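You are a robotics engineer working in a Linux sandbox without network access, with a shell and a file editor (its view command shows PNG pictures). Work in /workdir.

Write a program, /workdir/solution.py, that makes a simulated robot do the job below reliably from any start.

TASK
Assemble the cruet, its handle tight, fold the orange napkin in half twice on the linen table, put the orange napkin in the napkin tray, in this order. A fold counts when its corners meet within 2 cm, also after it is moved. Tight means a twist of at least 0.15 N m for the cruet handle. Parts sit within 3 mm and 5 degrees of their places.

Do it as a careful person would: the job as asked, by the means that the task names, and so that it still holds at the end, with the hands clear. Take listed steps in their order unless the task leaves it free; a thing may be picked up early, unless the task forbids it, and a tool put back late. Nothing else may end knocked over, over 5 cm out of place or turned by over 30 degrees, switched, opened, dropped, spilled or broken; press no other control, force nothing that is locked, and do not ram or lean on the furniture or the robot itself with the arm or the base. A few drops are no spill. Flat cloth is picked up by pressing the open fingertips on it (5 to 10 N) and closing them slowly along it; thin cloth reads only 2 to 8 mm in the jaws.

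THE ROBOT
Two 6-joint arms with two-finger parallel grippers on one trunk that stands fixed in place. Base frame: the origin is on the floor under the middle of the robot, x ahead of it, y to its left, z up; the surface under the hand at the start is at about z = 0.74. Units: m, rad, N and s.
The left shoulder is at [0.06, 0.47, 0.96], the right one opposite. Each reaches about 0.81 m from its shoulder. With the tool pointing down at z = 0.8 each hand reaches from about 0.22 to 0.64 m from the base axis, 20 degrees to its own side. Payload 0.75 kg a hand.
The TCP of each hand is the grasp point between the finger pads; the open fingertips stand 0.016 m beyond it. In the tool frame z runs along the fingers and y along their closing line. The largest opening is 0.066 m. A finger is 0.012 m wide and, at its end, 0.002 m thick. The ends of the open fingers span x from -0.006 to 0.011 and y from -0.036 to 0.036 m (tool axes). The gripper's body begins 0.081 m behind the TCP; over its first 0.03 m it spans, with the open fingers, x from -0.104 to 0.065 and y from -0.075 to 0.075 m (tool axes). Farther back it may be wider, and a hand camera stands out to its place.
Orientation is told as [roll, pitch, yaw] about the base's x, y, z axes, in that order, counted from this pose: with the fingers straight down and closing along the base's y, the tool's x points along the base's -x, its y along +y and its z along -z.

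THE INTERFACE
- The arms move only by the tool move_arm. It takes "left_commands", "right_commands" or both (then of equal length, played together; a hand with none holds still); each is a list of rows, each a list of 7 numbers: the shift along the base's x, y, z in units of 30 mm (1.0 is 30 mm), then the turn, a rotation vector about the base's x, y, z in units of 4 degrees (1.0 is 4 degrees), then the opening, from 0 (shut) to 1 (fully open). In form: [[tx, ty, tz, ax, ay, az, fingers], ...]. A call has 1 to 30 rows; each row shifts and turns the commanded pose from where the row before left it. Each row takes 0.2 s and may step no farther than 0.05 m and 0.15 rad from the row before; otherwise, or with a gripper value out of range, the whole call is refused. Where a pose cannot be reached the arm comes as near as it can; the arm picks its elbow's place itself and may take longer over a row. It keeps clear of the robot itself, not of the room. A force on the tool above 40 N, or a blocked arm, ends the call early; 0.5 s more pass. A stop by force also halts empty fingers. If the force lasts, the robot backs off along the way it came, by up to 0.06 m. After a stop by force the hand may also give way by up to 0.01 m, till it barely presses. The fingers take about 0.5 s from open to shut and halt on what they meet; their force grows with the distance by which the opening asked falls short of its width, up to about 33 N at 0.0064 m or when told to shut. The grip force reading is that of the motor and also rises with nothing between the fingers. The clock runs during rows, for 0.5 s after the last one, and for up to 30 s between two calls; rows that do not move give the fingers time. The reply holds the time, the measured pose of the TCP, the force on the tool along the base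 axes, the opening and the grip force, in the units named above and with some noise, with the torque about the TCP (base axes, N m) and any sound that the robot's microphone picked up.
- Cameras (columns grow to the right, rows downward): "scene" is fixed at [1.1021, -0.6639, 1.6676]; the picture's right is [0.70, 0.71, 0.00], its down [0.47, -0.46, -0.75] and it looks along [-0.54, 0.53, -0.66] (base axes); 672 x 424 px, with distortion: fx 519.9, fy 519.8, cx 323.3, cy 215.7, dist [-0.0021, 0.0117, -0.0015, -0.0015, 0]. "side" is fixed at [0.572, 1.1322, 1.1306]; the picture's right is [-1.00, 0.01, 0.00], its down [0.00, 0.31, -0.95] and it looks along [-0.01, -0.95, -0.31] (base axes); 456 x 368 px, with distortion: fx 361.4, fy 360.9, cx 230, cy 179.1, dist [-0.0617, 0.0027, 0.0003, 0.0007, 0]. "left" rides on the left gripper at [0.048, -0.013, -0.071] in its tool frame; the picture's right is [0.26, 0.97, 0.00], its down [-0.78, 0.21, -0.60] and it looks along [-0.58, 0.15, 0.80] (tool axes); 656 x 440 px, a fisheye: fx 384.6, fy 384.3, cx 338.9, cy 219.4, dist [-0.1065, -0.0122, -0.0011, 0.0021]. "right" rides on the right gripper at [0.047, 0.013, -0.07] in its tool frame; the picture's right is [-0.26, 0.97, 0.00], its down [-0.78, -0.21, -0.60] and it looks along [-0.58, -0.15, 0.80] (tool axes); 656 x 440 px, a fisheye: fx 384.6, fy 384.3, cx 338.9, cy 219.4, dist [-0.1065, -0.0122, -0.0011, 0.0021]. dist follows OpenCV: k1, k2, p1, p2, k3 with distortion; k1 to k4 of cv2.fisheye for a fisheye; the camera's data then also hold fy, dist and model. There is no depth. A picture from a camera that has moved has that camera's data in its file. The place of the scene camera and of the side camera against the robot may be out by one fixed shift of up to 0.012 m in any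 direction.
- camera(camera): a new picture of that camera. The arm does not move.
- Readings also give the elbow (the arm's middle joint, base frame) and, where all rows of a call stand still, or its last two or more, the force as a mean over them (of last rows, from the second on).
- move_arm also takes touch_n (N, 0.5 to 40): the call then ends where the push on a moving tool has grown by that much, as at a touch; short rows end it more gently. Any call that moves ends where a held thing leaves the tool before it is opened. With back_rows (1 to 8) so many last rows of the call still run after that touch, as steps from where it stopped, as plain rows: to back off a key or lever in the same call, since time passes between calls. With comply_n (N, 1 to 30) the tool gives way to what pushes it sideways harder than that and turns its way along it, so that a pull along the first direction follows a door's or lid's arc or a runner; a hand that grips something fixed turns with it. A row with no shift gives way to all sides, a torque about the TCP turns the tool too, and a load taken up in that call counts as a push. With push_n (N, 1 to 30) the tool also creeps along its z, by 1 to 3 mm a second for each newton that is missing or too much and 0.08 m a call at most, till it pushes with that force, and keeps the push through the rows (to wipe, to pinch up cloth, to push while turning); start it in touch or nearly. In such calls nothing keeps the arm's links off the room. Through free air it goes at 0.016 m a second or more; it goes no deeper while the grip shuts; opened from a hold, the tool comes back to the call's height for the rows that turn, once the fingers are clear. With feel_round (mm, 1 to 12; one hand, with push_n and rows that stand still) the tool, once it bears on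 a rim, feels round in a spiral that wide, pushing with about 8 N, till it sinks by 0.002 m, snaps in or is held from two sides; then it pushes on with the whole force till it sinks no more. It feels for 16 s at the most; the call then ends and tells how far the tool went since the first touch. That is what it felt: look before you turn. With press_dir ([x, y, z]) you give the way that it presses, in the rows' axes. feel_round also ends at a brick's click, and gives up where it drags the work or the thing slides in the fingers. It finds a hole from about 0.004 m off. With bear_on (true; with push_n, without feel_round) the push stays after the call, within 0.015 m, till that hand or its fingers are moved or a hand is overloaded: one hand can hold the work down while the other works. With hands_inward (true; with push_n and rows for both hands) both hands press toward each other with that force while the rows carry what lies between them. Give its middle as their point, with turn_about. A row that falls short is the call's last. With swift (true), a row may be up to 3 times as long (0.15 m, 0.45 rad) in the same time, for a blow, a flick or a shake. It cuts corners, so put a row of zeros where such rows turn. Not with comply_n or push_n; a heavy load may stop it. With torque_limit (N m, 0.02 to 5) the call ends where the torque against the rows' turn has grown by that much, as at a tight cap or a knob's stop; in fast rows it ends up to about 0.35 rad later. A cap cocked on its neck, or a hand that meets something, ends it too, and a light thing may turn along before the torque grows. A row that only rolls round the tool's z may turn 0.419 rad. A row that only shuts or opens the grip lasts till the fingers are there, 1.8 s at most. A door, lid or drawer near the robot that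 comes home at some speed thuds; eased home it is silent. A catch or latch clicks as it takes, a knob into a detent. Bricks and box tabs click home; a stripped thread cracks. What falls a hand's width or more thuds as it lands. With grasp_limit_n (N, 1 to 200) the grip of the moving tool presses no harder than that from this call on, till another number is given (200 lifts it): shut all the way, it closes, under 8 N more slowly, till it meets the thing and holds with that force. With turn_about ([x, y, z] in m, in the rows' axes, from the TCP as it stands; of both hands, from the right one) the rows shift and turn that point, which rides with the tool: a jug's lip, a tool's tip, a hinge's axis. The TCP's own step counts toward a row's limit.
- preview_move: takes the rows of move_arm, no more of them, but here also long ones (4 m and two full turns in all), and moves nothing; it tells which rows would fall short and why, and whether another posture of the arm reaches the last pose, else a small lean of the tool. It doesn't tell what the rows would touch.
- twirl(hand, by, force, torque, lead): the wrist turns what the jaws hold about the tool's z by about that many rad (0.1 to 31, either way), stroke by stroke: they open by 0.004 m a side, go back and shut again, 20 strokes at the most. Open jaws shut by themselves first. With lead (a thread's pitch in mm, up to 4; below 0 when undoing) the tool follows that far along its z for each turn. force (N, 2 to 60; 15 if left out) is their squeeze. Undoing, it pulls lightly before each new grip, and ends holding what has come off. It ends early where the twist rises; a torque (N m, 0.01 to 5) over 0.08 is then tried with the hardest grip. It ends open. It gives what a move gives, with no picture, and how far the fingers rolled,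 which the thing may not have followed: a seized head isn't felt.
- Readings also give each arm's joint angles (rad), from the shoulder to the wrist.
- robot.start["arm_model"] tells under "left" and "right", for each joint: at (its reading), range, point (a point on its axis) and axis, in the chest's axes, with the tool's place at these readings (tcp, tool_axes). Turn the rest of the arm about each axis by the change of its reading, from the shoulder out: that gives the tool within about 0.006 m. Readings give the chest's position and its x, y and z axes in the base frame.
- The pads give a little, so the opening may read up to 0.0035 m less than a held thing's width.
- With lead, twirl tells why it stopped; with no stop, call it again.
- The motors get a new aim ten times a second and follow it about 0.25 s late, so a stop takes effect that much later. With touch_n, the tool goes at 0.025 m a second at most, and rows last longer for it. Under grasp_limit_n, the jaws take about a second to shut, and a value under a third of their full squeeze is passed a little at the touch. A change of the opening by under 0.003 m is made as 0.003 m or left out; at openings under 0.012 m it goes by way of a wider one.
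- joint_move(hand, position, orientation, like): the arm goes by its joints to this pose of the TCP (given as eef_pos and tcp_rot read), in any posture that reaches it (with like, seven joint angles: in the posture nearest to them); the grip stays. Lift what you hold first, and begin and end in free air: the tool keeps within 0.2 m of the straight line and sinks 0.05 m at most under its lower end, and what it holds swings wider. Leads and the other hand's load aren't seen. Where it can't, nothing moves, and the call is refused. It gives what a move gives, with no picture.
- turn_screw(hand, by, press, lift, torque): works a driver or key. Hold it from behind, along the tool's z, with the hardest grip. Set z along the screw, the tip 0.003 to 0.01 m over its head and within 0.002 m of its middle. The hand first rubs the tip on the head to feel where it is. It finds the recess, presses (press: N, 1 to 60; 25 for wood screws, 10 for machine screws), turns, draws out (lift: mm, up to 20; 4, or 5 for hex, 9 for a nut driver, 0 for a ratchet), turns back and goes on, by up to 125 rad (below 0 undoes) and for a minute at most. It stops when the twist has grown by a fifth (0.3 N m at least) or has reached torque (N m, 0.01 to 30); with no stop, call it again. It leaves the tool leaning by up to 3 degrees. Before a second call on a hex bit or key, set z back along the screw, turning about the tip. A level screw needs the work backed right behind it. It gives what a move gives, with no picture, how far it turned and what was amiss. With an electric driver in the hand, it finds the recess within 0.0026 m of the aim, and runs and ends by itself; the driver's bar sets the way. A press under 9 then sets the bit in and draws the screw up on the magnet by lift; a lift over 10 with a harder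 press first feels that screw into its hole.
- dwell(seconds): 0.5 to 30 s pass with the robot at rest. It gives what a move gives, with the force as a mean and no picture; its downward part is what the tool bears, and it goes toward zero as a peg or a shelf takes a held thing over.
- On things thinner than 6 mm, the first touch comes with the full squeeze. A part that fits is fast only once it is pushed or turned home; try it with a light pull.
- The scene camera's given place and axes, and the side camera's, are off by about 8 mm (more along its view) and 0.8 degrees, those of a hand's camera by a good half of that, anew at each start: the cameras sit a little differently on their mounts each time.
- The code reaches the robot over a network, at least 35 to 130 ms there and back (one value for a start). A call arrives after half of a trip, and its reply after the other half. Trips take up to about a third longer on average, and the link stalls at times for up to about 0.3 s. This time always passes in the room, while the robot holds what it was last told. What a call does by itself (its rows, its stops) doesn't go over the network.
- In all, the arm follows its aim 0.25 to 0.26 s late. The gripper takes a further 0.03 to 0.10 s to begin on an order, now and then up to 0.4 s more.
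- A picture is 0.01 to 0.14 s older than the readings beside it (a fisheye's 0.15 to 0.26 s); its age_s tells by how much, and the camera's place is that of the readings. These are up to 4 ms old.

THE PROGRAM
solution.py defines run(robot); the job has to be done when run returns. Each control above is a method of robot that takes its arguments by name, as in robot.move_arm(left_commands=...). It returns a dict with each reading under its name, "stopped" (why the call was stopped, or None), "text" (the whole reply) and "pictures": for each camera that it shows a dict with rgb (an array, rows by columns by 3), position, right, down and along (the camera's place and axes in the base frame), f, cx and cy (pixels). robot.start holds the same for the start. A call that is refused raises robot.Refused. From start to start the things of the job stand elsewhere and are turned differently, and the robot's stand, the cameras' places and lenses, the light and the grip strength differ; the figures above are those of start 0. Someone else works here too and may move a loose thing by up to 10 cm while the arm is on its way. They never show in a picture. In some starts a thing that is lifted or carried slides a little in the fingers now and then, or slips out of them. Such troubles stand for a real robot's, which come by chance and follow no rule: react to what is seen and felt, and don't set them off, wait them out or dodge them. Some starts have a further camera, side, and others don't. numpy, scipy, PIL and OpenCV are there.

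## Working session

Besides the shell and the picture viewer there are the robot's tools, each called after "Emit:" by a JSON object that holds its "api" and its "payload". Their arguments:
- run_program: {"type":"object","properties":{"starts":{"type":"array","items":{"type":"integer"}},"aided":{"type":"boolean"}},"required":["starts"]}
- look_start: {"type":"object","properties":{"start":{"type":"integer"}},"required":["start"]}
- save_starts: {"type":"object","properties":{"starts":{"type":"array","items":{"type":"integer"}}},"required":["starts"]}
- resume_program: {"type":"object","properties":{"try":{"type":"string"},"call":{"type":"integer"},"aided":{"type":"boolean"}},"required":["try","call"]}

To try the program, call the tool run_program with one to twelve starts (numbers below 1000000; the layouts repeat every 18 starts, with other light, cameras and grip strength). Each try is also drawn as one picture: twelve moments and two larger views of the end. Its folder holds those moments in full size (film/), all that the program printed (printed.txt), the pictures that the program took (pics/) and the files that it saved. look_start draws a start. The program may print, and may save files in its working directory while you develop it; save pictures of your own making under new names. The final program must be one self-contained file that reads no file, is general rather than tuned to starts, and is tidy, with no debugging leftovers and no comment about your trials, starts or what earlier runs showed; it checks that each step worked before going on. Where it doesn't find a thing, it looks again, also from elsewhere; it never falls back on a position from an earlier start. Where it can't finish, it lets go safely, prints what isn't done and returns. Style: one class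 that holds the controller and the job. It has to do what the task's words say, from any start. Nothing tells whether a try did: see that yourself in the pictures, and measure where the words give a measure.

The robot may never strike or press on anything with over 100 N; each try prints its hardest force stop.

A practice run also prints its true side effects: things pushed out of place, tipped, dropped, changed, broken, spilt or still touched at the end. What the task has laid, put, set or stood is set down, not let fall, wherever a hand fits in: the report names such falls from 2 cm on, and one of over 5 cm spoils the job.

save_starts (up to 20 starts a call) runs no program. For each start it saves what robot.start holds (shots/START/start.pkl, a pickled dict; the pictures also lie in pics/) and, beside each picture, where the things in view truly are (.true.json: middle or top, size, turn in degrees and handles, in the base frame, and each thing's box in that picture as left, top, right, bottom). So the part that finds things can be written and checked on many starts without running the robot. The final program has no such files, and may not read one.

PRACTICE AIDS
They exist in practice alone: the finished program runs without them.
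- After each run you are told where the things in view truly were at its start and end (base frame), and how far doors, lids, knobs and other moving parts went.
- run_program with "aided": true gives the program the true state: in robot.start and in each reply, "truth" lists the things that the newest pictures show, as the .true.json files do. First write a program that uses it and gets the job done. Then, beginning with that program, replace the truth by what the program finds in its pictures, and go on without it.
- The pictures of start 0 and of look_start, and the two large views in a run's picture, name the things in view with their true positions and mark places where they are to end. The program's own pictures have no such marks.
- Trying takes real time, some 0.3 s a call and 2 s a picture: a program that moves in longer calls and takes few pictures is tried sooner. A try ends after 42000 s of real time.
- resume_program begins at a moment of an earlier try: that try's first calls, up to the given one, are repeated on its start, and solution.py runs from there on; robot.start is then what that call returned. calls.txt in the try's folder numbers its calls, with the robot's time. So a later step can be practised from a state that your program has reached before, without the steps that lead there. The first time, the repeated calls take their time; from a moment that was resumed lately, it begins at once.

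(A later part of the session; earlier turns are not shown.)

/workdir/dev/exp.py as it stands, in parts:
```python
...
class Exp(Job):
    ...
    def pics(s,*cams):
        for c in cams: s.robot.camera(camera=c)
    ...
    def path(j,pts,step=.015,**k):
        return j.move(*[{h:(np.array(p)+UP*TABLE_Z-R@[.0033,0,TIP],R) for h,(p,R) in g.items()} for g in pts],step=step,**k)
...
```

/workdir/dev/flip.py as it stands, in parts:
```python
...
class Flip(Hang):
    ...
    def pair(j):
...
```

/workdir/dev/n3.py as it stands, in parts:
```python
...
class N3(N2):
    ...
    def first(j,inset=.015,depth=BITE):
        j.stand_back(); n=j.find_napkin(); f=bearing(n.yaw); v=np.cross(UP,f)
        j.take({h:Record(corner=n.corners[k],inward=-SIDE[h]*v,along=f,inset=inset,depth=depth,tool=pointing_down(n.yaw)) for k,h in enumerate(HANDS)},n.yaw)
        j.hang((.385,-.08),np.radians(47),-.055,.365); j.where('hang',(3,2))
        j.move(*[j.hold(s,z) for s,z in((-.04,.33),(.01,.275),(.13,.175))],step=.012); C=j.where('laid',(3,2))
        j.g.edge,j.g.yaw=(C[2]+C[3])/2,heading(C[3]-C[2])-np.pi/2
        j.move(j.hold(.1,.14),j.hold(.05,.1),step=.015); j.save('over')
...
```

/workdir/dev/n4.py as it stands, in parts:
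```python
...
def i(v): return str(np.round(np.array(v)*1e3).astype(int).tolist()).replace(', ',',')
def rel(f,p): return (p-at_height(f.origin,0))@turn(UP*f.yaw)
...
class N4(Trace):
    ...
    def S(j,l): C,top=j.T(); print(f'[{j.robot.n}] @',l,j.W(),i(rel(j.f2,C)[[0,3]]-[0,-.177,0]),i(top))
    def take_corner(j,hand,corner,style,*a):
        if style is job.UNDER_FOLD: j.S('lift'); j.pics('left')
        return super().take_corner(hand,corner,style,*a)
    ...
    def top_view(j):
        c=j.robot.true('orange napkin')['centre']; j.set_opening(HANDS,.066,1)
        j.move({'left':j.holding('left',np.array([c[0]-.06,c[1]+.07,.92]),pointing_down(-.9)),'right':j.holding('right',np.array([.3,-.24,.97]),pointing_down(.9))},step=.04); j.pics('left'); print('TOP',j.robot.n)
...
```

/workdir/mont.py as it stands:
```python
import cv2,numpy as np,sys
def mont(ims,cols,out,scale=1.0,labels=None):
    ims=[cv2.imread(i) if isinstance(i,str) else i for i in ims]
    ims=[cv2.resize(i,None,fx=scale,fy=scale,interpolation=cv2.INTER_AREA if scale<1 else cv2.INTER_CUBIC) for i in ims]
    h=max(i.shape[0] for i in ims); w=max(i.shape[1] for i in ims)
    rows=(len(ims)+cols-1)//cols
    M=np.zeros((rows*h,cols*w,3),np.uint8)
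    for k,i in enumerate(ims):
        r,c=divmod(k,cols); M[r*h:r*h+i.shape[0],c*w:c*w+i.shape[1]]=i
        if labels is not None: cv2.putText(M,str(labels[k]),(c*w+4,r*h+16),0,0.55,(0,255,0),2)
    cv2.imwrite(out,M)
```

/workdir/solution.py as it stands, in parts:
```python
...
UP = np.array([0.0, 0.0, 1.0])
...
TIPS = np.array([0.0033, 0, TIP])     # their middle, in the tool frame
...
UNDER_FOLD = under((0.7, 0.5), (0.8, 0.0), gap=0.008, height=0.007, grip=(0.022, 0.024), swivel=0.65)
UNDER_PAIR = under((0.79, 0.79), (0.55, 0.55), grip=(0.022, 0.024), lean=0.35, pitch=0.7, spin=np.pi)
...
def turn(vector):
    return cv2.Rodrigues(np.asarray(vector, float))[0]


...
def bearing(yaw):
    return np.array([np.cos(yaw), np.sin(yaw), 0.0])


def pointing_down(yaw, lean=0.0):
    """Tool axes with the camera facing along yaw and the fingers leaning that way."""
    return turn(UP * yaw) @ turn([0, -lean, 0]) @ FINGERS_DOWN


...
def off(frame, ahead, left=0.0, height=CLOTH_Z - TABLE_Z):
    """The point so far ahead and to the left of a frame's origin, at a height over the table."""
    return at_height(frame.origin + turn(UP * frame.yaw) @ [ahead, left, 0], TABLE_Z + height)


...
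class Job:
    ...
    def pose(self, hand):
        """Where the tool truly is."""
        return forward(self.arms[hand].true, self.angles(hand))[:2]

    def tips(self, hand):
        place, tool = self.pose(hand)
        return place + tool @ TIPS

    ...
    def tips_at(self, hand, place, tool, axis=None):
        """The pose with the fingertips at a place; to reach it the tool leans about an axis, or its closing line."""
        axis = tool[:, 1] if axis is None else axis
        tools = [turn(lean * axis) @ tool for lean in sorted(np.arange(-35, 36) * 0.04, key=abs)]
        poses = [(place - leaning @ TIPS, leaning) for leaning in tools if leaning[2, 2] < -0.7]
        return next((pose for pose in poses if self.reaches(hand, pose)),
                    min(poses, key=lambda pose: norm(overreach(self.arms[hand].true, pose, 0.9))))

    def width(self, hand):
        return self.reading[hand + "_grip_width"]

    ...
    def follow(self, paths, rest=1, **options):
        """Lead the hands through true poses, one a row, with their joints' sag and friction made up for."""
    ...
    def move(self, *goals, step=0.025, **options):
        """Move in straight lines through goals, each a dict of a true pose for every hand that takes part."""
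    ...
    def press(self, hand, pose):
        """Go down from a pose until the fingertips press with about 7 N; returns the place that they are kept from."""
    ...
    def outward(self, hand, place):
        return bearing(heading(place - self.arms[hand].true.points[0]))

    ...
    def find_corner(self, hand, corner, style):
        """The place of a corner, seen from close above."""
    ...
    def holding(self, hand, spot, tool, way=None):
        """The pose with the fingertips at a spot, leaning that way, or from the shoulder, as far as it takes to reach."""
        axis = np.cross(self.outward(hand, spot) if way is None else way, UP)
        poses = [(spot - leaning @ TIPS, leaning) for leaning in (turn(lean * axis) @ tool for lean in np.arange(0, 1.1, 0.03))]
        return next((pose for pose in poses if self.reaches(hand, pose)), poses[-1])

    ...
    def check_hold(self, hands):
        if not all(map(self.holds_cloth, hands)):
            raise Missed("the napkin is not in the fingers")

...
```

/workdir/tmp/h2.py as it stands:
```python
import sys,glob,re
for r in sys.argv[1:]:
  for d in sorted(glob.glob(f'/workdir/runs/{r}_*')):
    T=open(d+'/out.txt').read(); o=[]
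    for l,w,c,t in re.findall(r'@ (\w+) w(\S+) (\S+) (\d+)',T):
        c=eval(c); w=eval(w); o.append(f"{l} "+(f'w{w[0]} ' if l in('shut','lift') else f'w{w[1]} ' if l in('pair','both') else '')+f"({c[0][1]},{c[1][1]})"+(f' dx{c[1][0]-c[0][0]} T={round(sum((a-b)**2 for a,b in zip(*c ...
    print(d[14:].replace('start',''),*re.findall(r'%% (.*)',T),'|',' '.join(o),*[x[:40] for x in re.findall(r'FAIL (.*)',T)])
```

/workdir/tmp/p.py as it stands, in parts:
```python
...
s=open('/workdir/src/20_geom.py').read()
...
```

```bash
cd /workdir && sed -n '/## fold1/,/## fold2/p' runs/208_start72/out.txt | cut -c1-220; sed -n '/## fold1/,$p' runs/221_start72/out.txt | cut -c1-220; cat tmp/g1.py | head -30
```

```text
[310] ## fold1 0-3[-2,2] 1-2[-2,3] z [1,1,1,1] gap 4 top 5
SAVED fold1 call 310
[316] found [[412,122],[318,-22],[604,-218],[704,-82]] size [367,181] yaw -0.61 fill 0.97 err [5,3]
[322] found [[412,122],[318,-22],[602,-220],[704,-78]] size [366,180] yaw -0.62 fill 0.97 err [5,2]
[324] fit 1.08 moved [-1,5] 0 true
[327] unmoved 0.008 0.99
[333] shut w[73,403] l 
[338] fit 0.93 moved [-11,-6] 25 true 0[1,13] 3[10,0]
[343] margin 22 moved 9 tip [22,26,8] 0[10,17,27] 3[23,-1,18]
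[345] shut w[21,21] r 0[-15,-3,-22] 3[15,1,-25]
SAVED pair call 346
[348] drop w[21,21] l  at[19,127,40] [[350,1,1],[356,4,1]]
[355] fit 1.01 moved [-5,-18] 150 true
[360] margin 28 moved -13 tip [21,-24,7]
[361] shut w[26,21] l 
SAVED held2 call 362
[371] fit 0.86 moved [30,-15] 0 true 1[-11,-2] 2[1,3]
[375] fit 1.03 moved [0,8] 120 true 1[-12,-3] 2[0,1]
[377] drop w[21,23] r 0[-12,-3,-22] 3[14,-2,-24] at[-18,17,9] l  at[-17,140,10] [[3,-3,1],[14,3,1]]
[380] ## fold2 span 0.129 3-2[-20,-18] 0-2[-4,5] 1-2[-8,-6] z [6,1,1,1] gap 28 top 21
[105] ## fold1 0-3[0,2] 1-2[-4,4] z [1,1,1,1] gap 6 top 8
SAVED fold1 call 105
[111] found [[418,130],[318,-8],[598,-220],[710,-92]] size [374,186] yaw -0.65 fill 0.93 err [3,1]
[117] found [[418,130],[318,-8],[598,-220],[710,-94]] size [373,187] yaw -0.66 fill 0.92 err [3,1]
[119] fit 1.08 moved [-3,4] 25 true
[120] @ flat w[660,400] [[4,4,1],[6,5,1]] 8
[123] unmoved 0.010 0.99
[128] shut w[65,400] l 
[130] @ shut w[65,400] [[0,5,1],[5,1,1]] 21
[133] @ lift w[26,400] [[-6,11,1],[8,-10,1]] 84
[136] fit 0.93 moved [-3,-16] 100 true 0[-9,24] 3[2,2]
[143] @ mid w[26,601] [[-6,30,1],[4,-2,1]] 36
%% 143 F 3.6 11.9 pin [17,-43,1] r [21,-67,9]
[145] margin 26 moved 0 tip [22,25,9] 0[-1,27,32] 3[19,-4,25]
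[147] shut w[26,21] r 0[-28,1,-19] 3[10,-4,-29]
[149] @ pair w[26,21] [[-2,12,22],[31,-5,32]] 32
import sys,re,glob,numpy as np
np.set_printoptions(precision=1,suppress=True,linewidth=200)
V=lambda s:np.array(eval(s),float)
R=[]
for r in sys.argv[1:]:
  for d in sorted(glob.glob(f'/workdir/runs/{r}*')):
    T=open(d+'/out.txt').read()
    a=re.findall(r'fold1 0-3(\S+) 1-2(\S+)',T); f=re.findall(r'span (\S+) 3-2(\S+) 0-2(\S+) 1-2(\S+)',T); t=re.findall(r'tray 3-2(\S+) 0-2(\S+) 1-2(\S+).*gap (\d+)',T)
    if not(t and f): continue
    f,t=f[-1],t[-1]
    def ltd(x): c3,c0,c1=map(V,x); return np.r_[c1,c0-c3,(c0+c3-c1)/2]
    R.append((r,float(f[0])*1000,np.r_[V(a[-1][0]),V(a[-1][1])] if a else np.zeros(4),ltd(f[1:]),ltd(t[:3]),int(t[3])))
def gap(x):
    L,T,D=x[:2],x[2:4],x[4:]; return np.hypot(3,max([np.linalg.norm(L),np.linalg.norm(T)]+[np.linalg.norm(D+a*T/2+b*L/2) for a in(-1,1) for b in(-1,1)]))
if __name__=='__main__':
  for r in sys.argv[1:]:
    S=[x for x in R if x[0]==r]
    for k,l in ((2,'fold1 03 12'),(3,'fold2 L T D'),(4,'tray  L T D')): A=np.array([x[k] for x in S]); print(r,l,A.mean(0),'sd',A.std(0,ddof=1))
    print('  gaps',[x[5] for x in S],'span',[int(x[1]) for x in S])
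```

```bash
cd /workdir && cat > tmp/k1.py <<'E'
import sys,re,glob,numpy as np
V=lambda s:np.array(eval(s))
f=lambda v:','.join(f'{x:3d}' for x in v)
for r in sys.argv[1:]:
  for d in sorted(glob.glob(f'/workdir/runs/{r}_*')):
    try: T=open(d+'/out.txt').read()
    except: continue
    if '## fold1' not in T: continue
    T=T[T.rindex('## fold1'):]
    a=re.search(r'fold1 0-3(\S+) 1-2(\S+).*top (\d+)',T); w=re.search(r'shut w\[(\d+)',T)
    l=re.search(r'fit \S+ moved \S+ \S+ true 0(\S+) 3(\S+)',T); m=re.search(r'margin .* 0(\[\S+) 3(\S+)',T); s=re.search(r'shut w(\S+) r 0(\S+) 3(\S+)',T)
    e=re.search(r'fold2 span (\S+) 3-2(\S+) 0-2(\S+) 1-2(\S+).*gap (\d+)',T); t=re.search(r'## tray 3-2(\S+) 0-2(\S+) 1-2(\S+).*gap (\d+)',T)
    print(d[14:].replace('start',''),'f1',f(V(a[1])),'h%2s'%a[3],'w',w and w[1],s and V(s[1])[0],'lift',l and f(V(l[1])-V(l[2])),'traced',m and f(V(m[1])-V(m[2])),'hand',s and f((V(s[2])-V(s[3]))[::2]),*(['end',f(V(e[3])-V(e[2])),'g',e[5]] if e else []),*(['tray',f(V(t[2])-V(t[1])),'G',t[4]] if t else []))
E
python3 tmp/k1.py 186 189 200 204 207 208 209 213 216 218 219 220
```

```text
186_31 f1  -6, -7 h 8 w 90 81 lift   0,  2 traced  -8, 13,  3 hand -12,  3 end   3,  4 g 12 tray  11,  7 G 16
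186_32 f1  -2, -1 h 6 w 65 34 lift   1,  0 traced  -3,  2,  2 hand  -1, -1 end   0,  1 g 7 tray   4,  3 G 12
186_35 f1  -8, -5 h15 w 21 21 lift  -1,  3 traced  -2,  6,  4 hand  -7,  1 end   5,  2 g 7 tray   7,  3 G 8
186_36 f1  -5, -1 h 6 w 19 19 lift  -1, -2 traced  -4,  0,  4 hand  -7,-10 end   4,  2 g 18 tray  10,  4 G 24
186_37 f1  -8, -6 h15 w 78 81 lift   3, -4 traced  -5,  9,  7 hand -15,  2 end   7,  7 g 9 tray  10,  5 G 17
186_38 f1  -3, -2 h 6 w 33 33 lift  -1, -2 traced  -3,  1,  4 hand  -4, -2 end   5, -1 g 7 tray   9,  2 G 10
186_39 f1  -2,  0 h 7 w 61 61 lift  -2,  0 traced  -4,  4,  4 hand  -9,-13 end   7,  3 g 17 tray  11,  5 G 19
189_33 f1 -11, -7 h15 w 89 87 lift   5, -7 traced  -3,  2,  3 hand  -6, -3 end   4,  2 g 10 tray   6,  4 G 14
189_40 f1  -5, -3 h 7 w 59 57 lift   2, -2 traced  -3,  3,  3 hand  -5, -2 end   5, -2 g 8 tray   7,  2 G 7
189_41 f1  -5, -8 h15 w 85 83 lift  -3,  5 traced  -8, 16,  5 hand -19,  5 end   9,  9 g 15 tray  13,  6 G 15
189_42 f1  -8, -6 h 9 w 85 24 lift  -2,  7 traced -10, 12,  8 hand -28, -4 end  10, 10 g 15 tray  16,  9 G 18
189_43 f1  -7, -7 h15 w 84 84 lift   3, -4 traced  -3,  4,  4 hand  -6, -1 end   4,  3 g 12 tray   6,  4 G 12
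189_44 f1  -1, -3 h11 w 55 55 lift   1,  0 traced  -2,  2,  2 hand  -5, -1 end   5,  1 g 19 tray   6,  2 G 12
189_45 f1   1, -4 h13 w 22 22 lift   2,  2 traced   1,  4,  1 hand   1,  1 end   1,  4 g 26 tray   4,  4 G 23
189_46 f1  -1, -4 h10 w 64 62 lift   1,  0 traced  -2,  4,  2 hand  -4,  1 end   1,  0 g 16 tray   5,  1 G 13
200_47 f1  -7, -4 h 8 w 19 19 lift   0, -2 traced  -8, 10,  9 hand -19, -8 end  10,  9 g 17 tray  15, 10 G 18
200_48 f1  -5, -3 h 7 w 21 21 lift   0,  1 traced  -4,  4,  2 hand  -5, -2 end   3, -2 g 17 tray   6,  3 G 14
200_49 f1  -4, -1 h 5 w 43 43 lift   0, -3 traced  -3,  2,  3 hand  -6, -4 end   6,  1 g 15 tray   7,  2 G 15
200_50 f1  -6, -5 h 5 w 22 22 lift  -4, 20 traced -10, 17,  5 hand -17, 10 end   0,  1 g 8 tray   5,  2 G 9
200_51 f1   1, -3 h10 w 31 31 lift  -8, 19 traced -11, 21,  4 hand -20, 11 end  12, 22 g 49
200_52 f1  -6, -5 h 8 w 21 22 lift   0, -2 traced  -3,  7, 14 hand -11,  0 end  18, 11 g 28 tray  22, 12 G 29
200_53 f1  -6, -5 h 5 w 83 26 lift  -1,  8 traced  -2,  8,  5 hand  -4, -1 end   2,  6 g 15 tray   6,  2 G 8
200_54 f1  -6, -2 h 5 w 20 20 lift  -5,  5 traced  -9, 12,  4 hand -25, -9 end  12,  7 g 21 tray  20, 10 G 26
204_50 f1  -3, -4 h 9 w 74 36 lift   2, -3 traced  -3,  1,  2 hand  -5, -5 end   5,  1 g 11 tray   8,  2 G 8
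204_52 f1  -4, -2 h 5 w 45 43 lift  -1, -2 traced  -3,  1,  3 hand  -3, -5 end   5,  0 g 16 tray  10,  3 G 15
204_54 f1 -32, 46 h31 w 64 None lift None traced None hand None end 178,-39 g 206
204_56 f1   0,  2 h 6 w 64 55 lift  -2, -1 traced  -2,  1,  6 hand  -3, -8 end   5,  2 g 11 tray   5,  1 G 9
204_57 f1  -1,  2 h12 w 65 34 lift  -4,  0 traced  -5,  3,  7 hand  -8, -4 end   7,  4 g 13 tray  11,  3 G 11
207_55 f1  -7, -5 h 9 w 81 22 lift  -6, 13 traced  -8, 12,  6 hand -21, -4 end  10,  7 g 26 tray  15, 11 G 28
207_58 f1  -4, -3 h17 w 65 20 lift  -9, 18 traced -21, 24,  3 hand -30,  9 end  12, 20 g 35 tray  80, 36 G 88
207_59 f1  -5, -2 h 5 w 25 26 lift  -9, 22 traced -10, 17,  3 hand -23,  4 end  12, 18 g 28 tray  15, 20 G 26
207_60 f1  -6, -4 h 7 w 22 23 lift  -1,  3 traced -10, 13,  8 hand -22, -8 end  12, 13 g 18 tray  17, 10 G 20
207_61 f1  -5, -2 h 5 w 78 78 lift  -2,  1 traced  -4,  4,  4 hand  -2,  0 end   3,  5 g 6 tray   8,  3 G 10
207_62 f1  -1, -2 h10 w 63 59 lift   1,  0 traced  -2,  2,  1 hand  -4, -1 end   1,  0 g 15 tray   5,  1 G 27
207_63 f1   7,  2 h13 w None None lift None traced None hand None
207_64 f1  -3,  1 h 5 w 61 61 lift  -2, -1 traced  -2,  1,  4 hand  -9, -4 end   7,  2 g 19 tray  12,  3 G 17
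208_65 f1  -5, -3 h 5 w 19 19 lift   0,  0 traced  -4,  3,  4 hand  -1, -1 end   3,  2 g 6 tray   6,  2 G 6
208_66 f1  -3,  2 h 4 w 36 35 lift  -4, -2 traced  -4,  0,  4 hand  -8, -7 end   5,  1 g 9 tray   7,  0 G 7
208_67 f1   2,  1 h 8 w 23 23 lift -11, 27 traced -14, 23,  4 hand -25, 10 end  12, 23 g 26 tray  23, 22 G 32
208_68 f1   1,  3 h13 w 24 24 lift -13, 20 traced -16, 20,  6 hand -24, 10 end 147,-167 g 223
208_69 f1  -5, -2 h 5 w 38 35 lift  -3,  3 traced  -2,  2,  4 hand   0, -4 end   3,  0 g 9 tray   7,  2 G 10
208_70 f1  -2, -2 h 6 w 61 31 lift   0, -1 traced  -4,  2,  2 hand  -5, -2 end   5, -1 g 7 tray   7,  0 G 9
208_71 f1  -5, -2 h 7 w 73 28 lift  -1,  1 traced  -1,  1,  3 hand   3, -2 end   0, -1 g 7 tray   5,  0 G 7
208_72 f1  -2,  2 h 5 w 73 21 lift  -9, 13 traced -13, 18,  9 hand -30,  3 end  16, 23 g 28 tray  23, 25 G 34
208_73 f1  -4, -2 h15 w 37 37 lift  -4,  1 traced  -5,  2,  5 hand  -6, -5 end  12,  7 g 14 tray  17,  8 G 19
208_74 f1   1, -2 h 8 w 56 25 lift  -1,  7 traced  -2,  6,  2 hand  -4,  3 end   0, -3 g 8 tray   6,  1 G 10
208_75 f1  -2, -2 h 6 w 32 29 lift  -7, 11 traced -10, 12,  9 hand -20,  3 end  12, 11 g 30 tray  19, 15 G 29
208_76 f1  -1, -4 h17 w 39 36 lift   1,  2 traced  -2,  3,  2 hand  -3, -1 end   3, -6 g 17 tray   2, -1 G 16
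209_77 f1   1, -1 h 7 w 22 25 lift  -1,  2 traced  -2,  2,  4 hand  -6, -3
209_78 f1  -5, -2 h 5 w 20 20 lift   0, -4 traced  -2,  1,  3 hand   3, -4
209_79 f1  -3, -2 h 5 w 46 46 lift   1, -2 traced  -1,  3,  2 hand   0, -2
209_80 f1   7,  4 h12 w 25 25 lift -11, 19 traced -17, 21,  6 hand -27,  8
209_81 f1   3,  3 h10 w 24 24 lift None traced -17, 26,  6 hand -32, 12
209_82 f1   7,  4 h13 w 22 22 lift  -9, 18 traced -13, 19,  6 hand -21,  9
209_83 f1  -2, -1 h17 w 49 47 lift   1, -1 traced   0,  0,  2 hand  -2, -3
209_84 f1  -4, -3 h 6 w 21 21 lift   2, -3 traced   1, -4,  1 hand   1, -6
209_85 f1   1,  3 h 9 w 20 20 lift  -7,  5 traced -12, 16, 11 hand -25,  2
209_86 f1  -5, -4 h 6 w 35 35 lift   2, -1 traced  -1, -1,  3 hand  -2, -6
209_87 f1  -3, -2 h 5 w 19 19 lift  -2,  1 traced  -7,  7,  6 hand -15, -7
209_88 f1   1, -2 h 7 w 21 21 lift  -1,  4 traced -10, 14,  4 hand -25, -2
213_77 f1   0,  3 h12 w 31 31 lift  -3,  0 traced  -3,  0,  4 hand  -7, -6
213_80 f1   3,  4 h10 w 25 21 lift  -8, 10 traced -17, 19,  9 hand -27,  4
213_81 f1  -2,  2 h13 w 20 20 lift  -5,  0 traced  -4,  0,  5 hand  -7, -6
213_82 f1   1, -1 h 7 w 35 34 lift   0, -1 traced  -2,  0,  2 hand  -2, -2
213_85 f1  -4,  0 h 5 w 43 43 lift   0, -2 traced  -2, -1,  3 hand   1, -7
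213_88 f1  -1,  2 h 6 w 23 23 lift  -9, 16 traced  -9, 11,  3 hand -16,  3
```

```bash
cd /workdir && cat tmp/x6.py tmp/cr.py; for s in 80 81 85 88; do sed -n '/## fold1/,$p' runs/212_start$s/out.txt | cut -c1-200 | grep -v found; done
```

```text
import sys; sys.path[:0]=['/workdir/dev']
from n4 import *
class Stop(Exception): pass
class Y(N4):
    def assemble_cruet(j): pass
    def watcher(j,P):
        j.arms['right'].opening=.066
        j.hover('right',P,UNDER_FOLD,.06); j.move({'right':j.spade_pose('right',P,UNDER_FOLD,-.03,.04,.012,0,-.35)})
    def sweeper(j,fold,y,z,tilt,w):
        tool=turn(-tilt*bearing(fold.yaw))@pointing_down(fold.yaw)
        return j.tips_at('left',off(fold,.017,y,z)-w/2*tool[:,1],tool)
    def take_pair(j,fold,pair):
        j.f2=fold; fold.origin=j.find_corner('left',fold,UNDER_PAIR); j.S('flat')
        j.arms['left'].opening=w=.064; t=.4
        j.move({'left':j.sweeper(fold,.012,.05,t,w)},{'left':j.sweeper(fold,.012,.014,t,w)}); j.watcher(pair)
        p=j.sweeper(fold,.012,.01,t,w); dz=(j.press('left',p)-p[0]-p[1]@TIPS)[2]+.003; j.pics('right')
        for y in (-.012,-.026,-.04,.012):
            j.move({'left':j.sweeper(fold,y,.01+dz,t,w)},step=.006); j.pics('right'); j.S(f'push{i(y)}')
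        raise Stop
def run(robot):
    try: Y(robot).run()
    except Stop: pass
import sys,glob,cv2; sys.path[:0]=['/workdir','/workdir/dev']
import numpy as np
from mont import mont; from rec import *
# usage: cr.py cols scale x0,y0,x1,y1 run:call,call ... -> brightened crops
ims=[]; L=[]; x0,y0,x1,y1=map(int,sys.argv[3].split(',')); k=float(sys.argv[2])
for a in sys.argv[4:]:
    r,cs=a.split(':'); d=glob.glob('/workdir/runs/'+r+'*')[0]; A=shots(d); S={s['n']:s for s in A}
    for c in cs.split(','):
        if c[0] in 'lrs':
            lo,hi=map(int,c[1:].split('-')); X=[s for s in A if s['cam'][0]==c[0] and lo<=s['n']<=hi]
        else: X=[S[int(c)]]
        for s in X:
            im=(255*(s['pic']['rgb'][y0:y1,x0:x1,::-1]/255)**.65).astype(np.uint8)
            ims.append(cv2.resize(im,None,fx=k,fy=k,interpolation=cv2.INTER_CUBIC)); L.append(f"{r[:3]}{r[9:]} {s['n']}")
mont(ims,int(sys.argv[1]),'/workdir/tmp/m.png',1.,L)
[110] ## fold1 0-3[-2,1] 1-2[-2,3] z [1,1,1,1] gap 4 top 5
SAVED fold1 call 110
[124] fit 1.13 moved [-1,3] 25 true
[125] @ flat w[657,404] [[6,0,1],[7,2,1]] 5
[135] @ push-12 w[660,660] [[6,0,1],[7,2,1]] 5
[138] @ push-26 w[660,660] [[6,0,1],[7,2,1]] 13
[141] @ push-40 w[658,660] [[6,0,1],[7,2,1]] 25
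[144] @ push12 w[652,660] [[6,0,1],[7,2,1]] 16
[113] ## fold1 0-3[-5,-1] 1-2[-2,3] z [2,1,1,1] gap 5 top 11
SAVED fold1 call 113
[127] fit 1.10 moved [-1,7] -25 true
[128] @ flat w[660,405] [[0,-4,2],[-2,1,1]] 11
[137] @ push-12 w[660,660] [[0,-4,2],[-2,1,1]] 11
[140] @ push-26 w[660,660] [[0,-5,2],[0,0,1]] 17
[143] @ push-40 w[660,660] [[0,-5,2],[0,0,1]] 27
[146] @ push12 w[660,660] [[0,-5,2],[0,0,1]] 16
[110] ## fold1 0-3[-2,-1] 1-2[-2,1] z [3,1,1,1] gap 3 top 7
SAVED fold1 call 110
[124] fit 1.08 moved [-2,4] 25 true
[125] @ flat w[655,398] [[2,3,3],[1,5,1]] 7
[135] @ push-12 w[659,659] [[2,3,3],[1,5,1]] 7
[138] @ push-26 w[659,659] [[2,3,3],[1,5,1]] 7
[141] @ push-40 w[655,659] [[2,3,3],[1,5,1]] 27
[144] @ push12 w[651,659] [[2,3,3],[1,5,1]] 16
[111] ## fold1 0-3[-2,-2] 1-2[0,1] z [1,2,1,1] gap 3 top 7
SAVED fold1 call 111
[125] fit 1.16 moved [-1,3] 0 true
[126] @ flat w[655,403] [[0,3,1],[-1,5,1]] 7
[136] @ push-12 w[658,660] [[0,3,1],[-1,5,1]] 7
[139] @ push-26 w[655,660] [[0,3,1],[-1,5,1]] 16
[142] @ push-40 w[655,660] [[0,3,1],[-1,5,1]] 27
[145] @ push12 w[655,660] [[0,3,1],[-1,5,1]] 16
```

```bash
cd /workdir && rm -f tmp/m.png; python3 tmp/cr.py 5 0.58 0,0,656,440 212_start80:r126-146 212_start81:r129-147 212_start85:r126-146 212_start88:r127-146
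```

```text
(no output)
```

View /workdir/tmp/m.png

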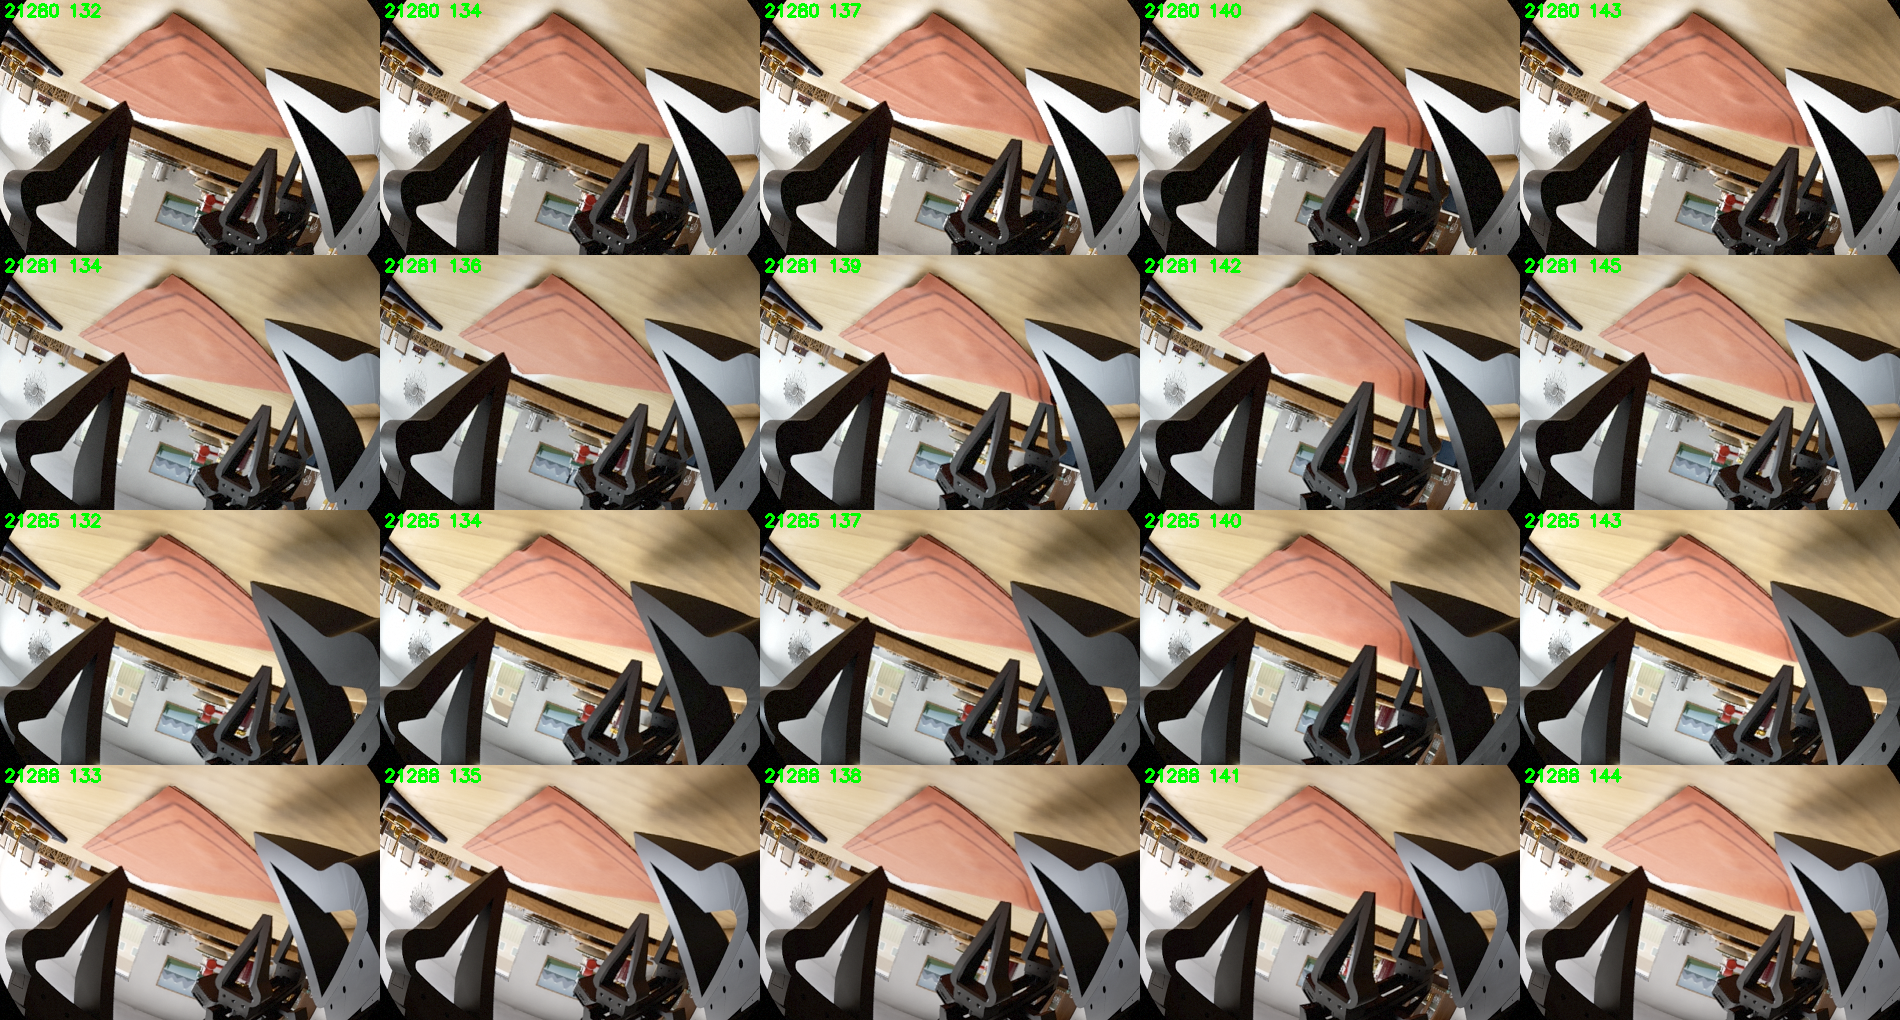

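```bash
cd /workdir && ls runs | grep -E "^(166|181|144)_"; for r in 166 181; do d=$(ls -d runs/${r}_*|head -1); cut -c1-160 $d/out.txt | head -30; ls $d/pics | tr '\n' ' '; done
```

```text
144_start30
166_start28
181_start30
[312] found [[414,108],[326,-34],[618,-228],[718,-92]] size [370,184] yaw -0.59 fill 0.94 err [7,4]
[314] fit 1.11 moved [2,3] 25 true
[1,-177,2] [-2,-176,1]
dz -10
321 (10, -1, 0.35) w[502,399] [24,-25,7] [1,-177,2] [-2,-176,1]
323 (16, 7, 0.6) w[500,399] [20,-38,19] [1,-177,2] [-2,-176,1]
325 (30, 2, 0.85) w[498,399] [25,-47,21] [1,-177,2] [-2,-176,1]
[328] fit 1.10 moved [0,0] 25 true
dz -9
335 (10, -1, 0.8) w[500,399] [22,-28,19] [1,-177,2] [-2,-176,1]
337 (16, 7, 0.8) w[500,399] [22,-34,28] [1,-177,2] [-2,-176,1]
339 (30, 2, 0.85) w[500,399] [23,-47,22] [1,-177,2] [-2,-176,1]
[342] fit 1.11 moved [0,0] 25 true
dz -10
351 (12, -1, 0.12) w[503,399] [24,-30,1] [1,-177,2] [-2,-176,1]
353 (20, 8, 0.3) w[500,399] [21,-47,16] [1,-177,1] [-2,-176,1]
355 (30, 2, 0.85) w[500,399] [22,-47,20] [1,-177,2] [-2,-176,1]
[358] fit 1.10 moved [1,-1] 50 true
352_scene.json 352_scene.png 356_scene.json 356_scene.png 357_left.json 357_left.png 358_right.json 358_right.png 360_left.json 360_left.png 367_left.json 367_left.png 369_left.json 369_left.png 371_left.json 371_left.png 374_left.json 374_left.png 382_left.json 382_left.png 384_left.json 384_left.png 386_left.json 386_left.png 389_left.json 389_left.png 399_left.json 399_left.png 401_left.json 401_left.png 403_left.json 403_left.png 406_left.json 406_left.png [365] found [[400,106],[316,-38],[614,-226],[706,-78]] size [367,181] yaw -0.56 fill 0.96 err [3,2]
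[367] fit 1.07 moved [-1,7] 0 true
[368] ## before 0-3[4,-6] 1-2[1,0] z [1,1,1,1] gap 7 top 5
376 ## w[658,602] pin [191,-511,21] tilt 1 [3.5, -1.2, 6.7]
379 ## w[556,602] pin [183,-495,20] tilt 5 [-7.4, 8.9, 4.8]
382 ## w[476,602] pin [194,-500,21] tilt 8 [-4.4, 7.3, 5.7]
385 ## w[396,602] pin [185,-497,19] tilt 15 [-2.1, 5.8, 5.1]
388 ## w[296,602] pin [174,-505,19] tilt 13 [-7.2, 9.9, 4.2]
391 ## w[224,602] pin [183,-502,22] tilt 24 [-7.2, 9.6, 6.1]
394 ## w[160,602] pin [177,-508,19] tilt 24 [-7.8, 9.7, 5.7]
397 ## w[98,602] pin [182,-501,20] tilt 29 [-7.5, 10.3, 6.2]
400 ## w[32,602] pin [185,-514,20] tilt 33 [-7.5, 10.6, 5.7]
406_scene.json 406_scene.png 410_scene.json 410_scene.png 411_left.json 411_left.png 412_right.json 412_right.png 414_left.json 414_left.png 415_scene.json 415_scene.png 422_left.json 422_left.png 423_right.json 423_right.png 425_left.json 425_left.png 426_right.json 426_right.png 428_left.json 428_left.png 429_right.json 429_right.png 431_left.json 431_left.png 432_right.json 432_right.png 434_left.json 434_left.png 435_right.json 435_right.png 437_left.json 437_left.png 438_right.json 438_right.png 440_left.json 440_left.png 441_right.json 441_right.png 443_left.json 443_left.png 444_right.json 444_right.png 446_left.json 446_left.png 447_right.json 447_right.png 449_left.json 449_left.png 450_right.json 450_right.png 452_left.json 452_left.png 453_right.json 453_right.png 
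```

```bash
cd /workdir && rm -f tmp/m.png; python3 tmp/cr.py 4 1.1 130,100,560,400 166_start28:l316-356
```

```text
(no output)
```

View /workdir/tmp/m.png

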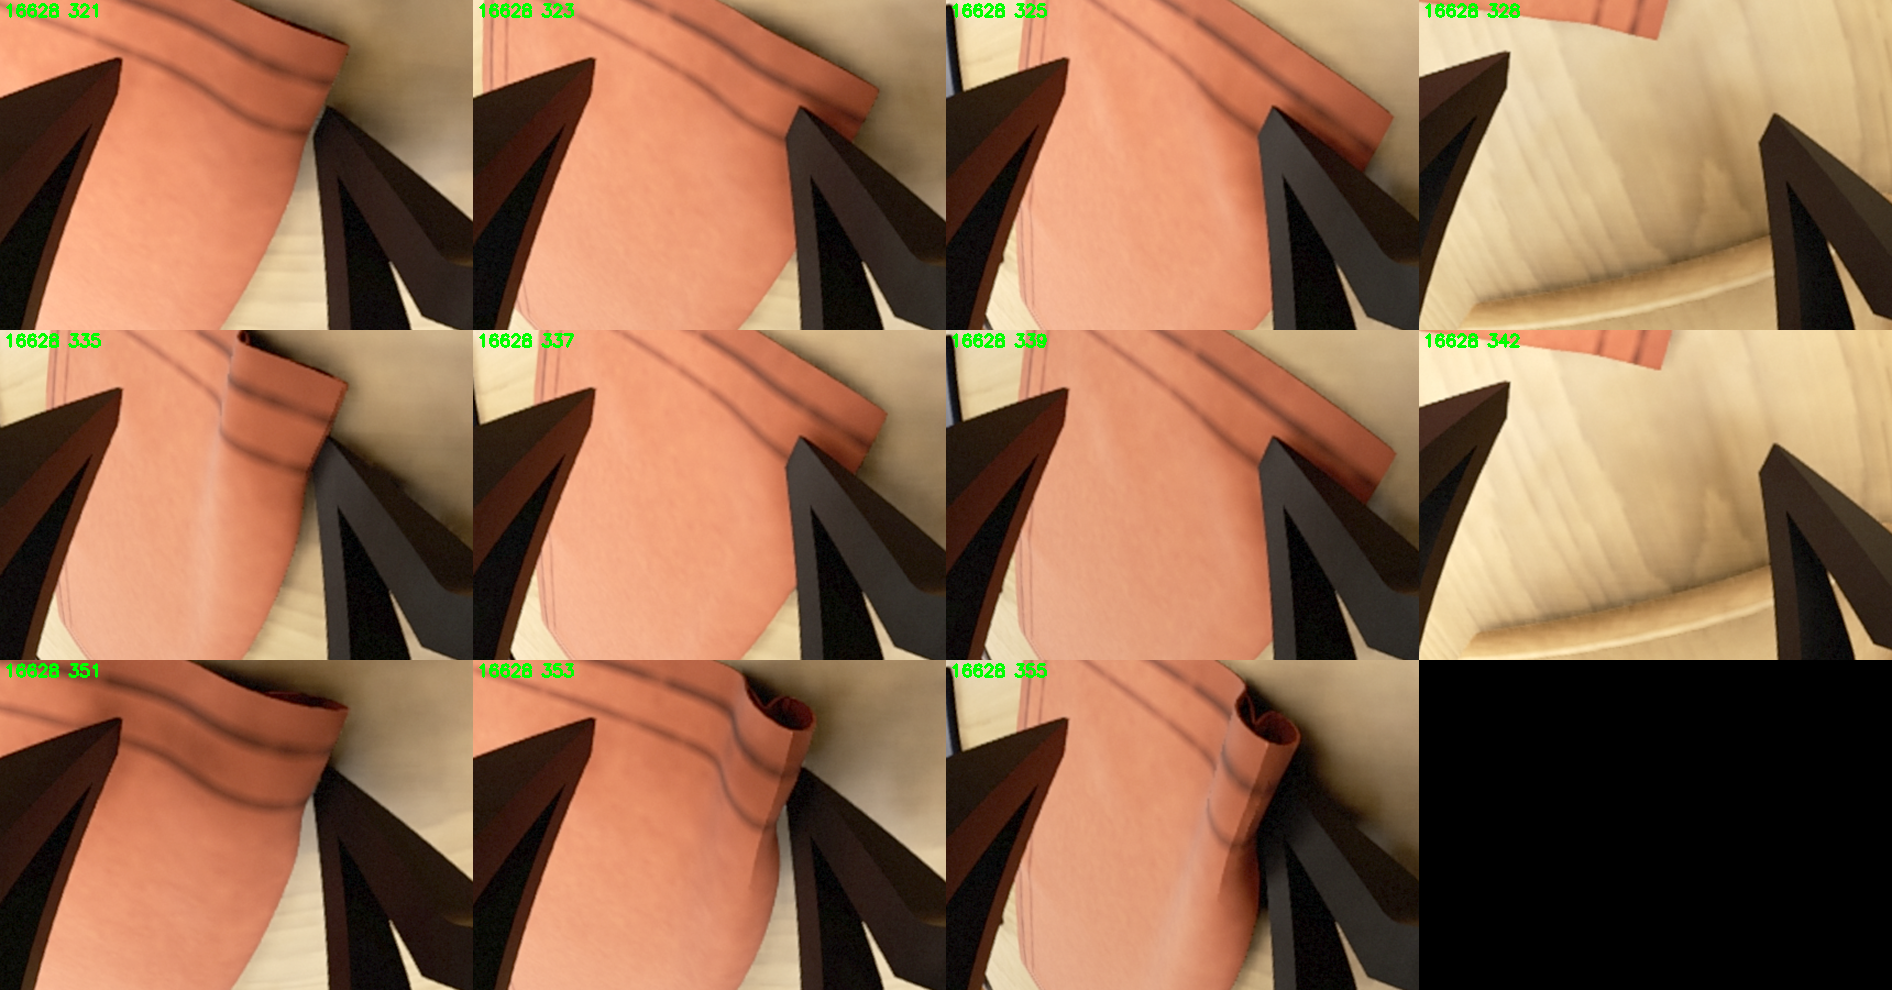

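```bash
cd /workdir && cat > dev/sg.py <<'E'
"""soft gather experiments"""
from n4 import *
class Stop(Exception): pass
class G(N4):
    # legs of (sweeping finger y, opening, tilt)
    LEGS=[[(.008,.064,.25),(-.016,.064,.1)],[(-.016,.064,.1),(-.032,.034,.12)],[(-.032,.034,.12),(-.043,.016,.18)],[(-.043,.016,.18),(-.052,0,.22)]]
    TOP=(.023,-.066,.058); X=.017
    def assemble_cruet(j): pass
    def sweeper(j,fold,y,w,tilt,z):
        tool=turn(-tilt*bearing(fold.yaw))@pointing_down(fold.yaw)
        return j.tips_at('left',off(fold,j.X,y,z)-w/2*tool[:,1],tool)
    def outer(j): return j.tips('left')+j.width('left')/2*j.pose('left')[1][:,1]
    def bite(j,fold):
        h='left'; first=j.LEGS[0][0]; j.arms[h].opening=first[1]
        j.move({h:j.sweeper(fold,*first,.07)},{h:j.sweeper(fold,*first,.015)},step=.02)
        p=j.sweeper(fold,*first,.01); shift=j.press(h,p)-p[0]-p[1]@TIPS-.003*j.outward(h,p[0]); o=[]
        for a,b in j.LEGS:
            R=np.linspace(a,b,4)[1:]; poses=[(p+shift,t) for p,t in (j.sweeper(fold,*r,.01) for r in R)]
            j.taken[h]=poses[-1]; j.follow({h:poses},rest=1 if b[1] else 4,openings=R[:,1]); j.pics(h)
            q=rel(fold,j.outer()-UP*.74); o.append(i(q[1:])+'w%d'%(j.width(h)*1e4))
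            if a is first: shift=shift+np.clip(b[0]-q[1],-.012,0)*bearing(fold.yaw+np.pi/2)
        print('%%',*o)
    def take_pair(j,fold,pair):
        j.f2=fold; fold.origin=j.find_corner('left',fold,UNDER_PAIR); j.S('flat'); j.bite(fold); j.S('shut')
        top,tool=off(fold,*j.TOP),turn(-.8*bearing(fold.yaw))@pointing_down(fold.yaw)
        j.move({'left':j.holding('left',top,tool)},step=.015)
        j.check_hold(['left'])
        pair.origin=j.take_corner('right',pair,UNDER_FOLD,repeat(top-.02*bearing(fold.yaw))).origin
    def set_down(j):
        if j.stage: print('FAIL',sys.exc_info()[1]); raise Stop
        super().set_down()
    def put_away(j): j.top_view(); raise Stop
def go(j):
    try: j.run()
    except Stop: pass
E
cat > tmp/x13.py <<'E'
import sys; sys.path[:0]=['/workdir/dev']
from sg import *
def run(robot): go(G(robot))
E
cp tmp/x13.py solution.py; python3 -c "import solution"; grep -n "def check_lifted" -A12 src/60_napkin_see.py
```

```text
30:    def check_lifted(self, hand, start, end):
31-        """See that no layer has stayed on the table along a line from which the napkin was raised."""
32-        if np.mean(cloth_votes(self.look(hand), np.linspace(start, end, 20)[None]) > 0) > 0.4:
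33-            raise Missed("a layer of the napkin has stayed on the table")
34-
35-    def find_tray(self):
36-        """The middle of the napkin tray's rim and the way across it that leads to the left."""
37-        for spot, yaw in (((0.45, 0.3), 0.0), ((0.45, 0.3), -1.57), ((0.45, 0.45), 0.0), ((0.6, 0.3), 0.0)):
38-            self.move({"left": viewpoint(at_height(spot, TABLE_Z), 0.25, yaw, 0.13)}, step=0.04)
39-            tray = square_rim([self.look("scene"), self.look("left")], at_height(spot, RIM_Z))
40-            if tray:
41-                return tray
42-        raise Unfinished("the napkin tray is not to be seen")
```

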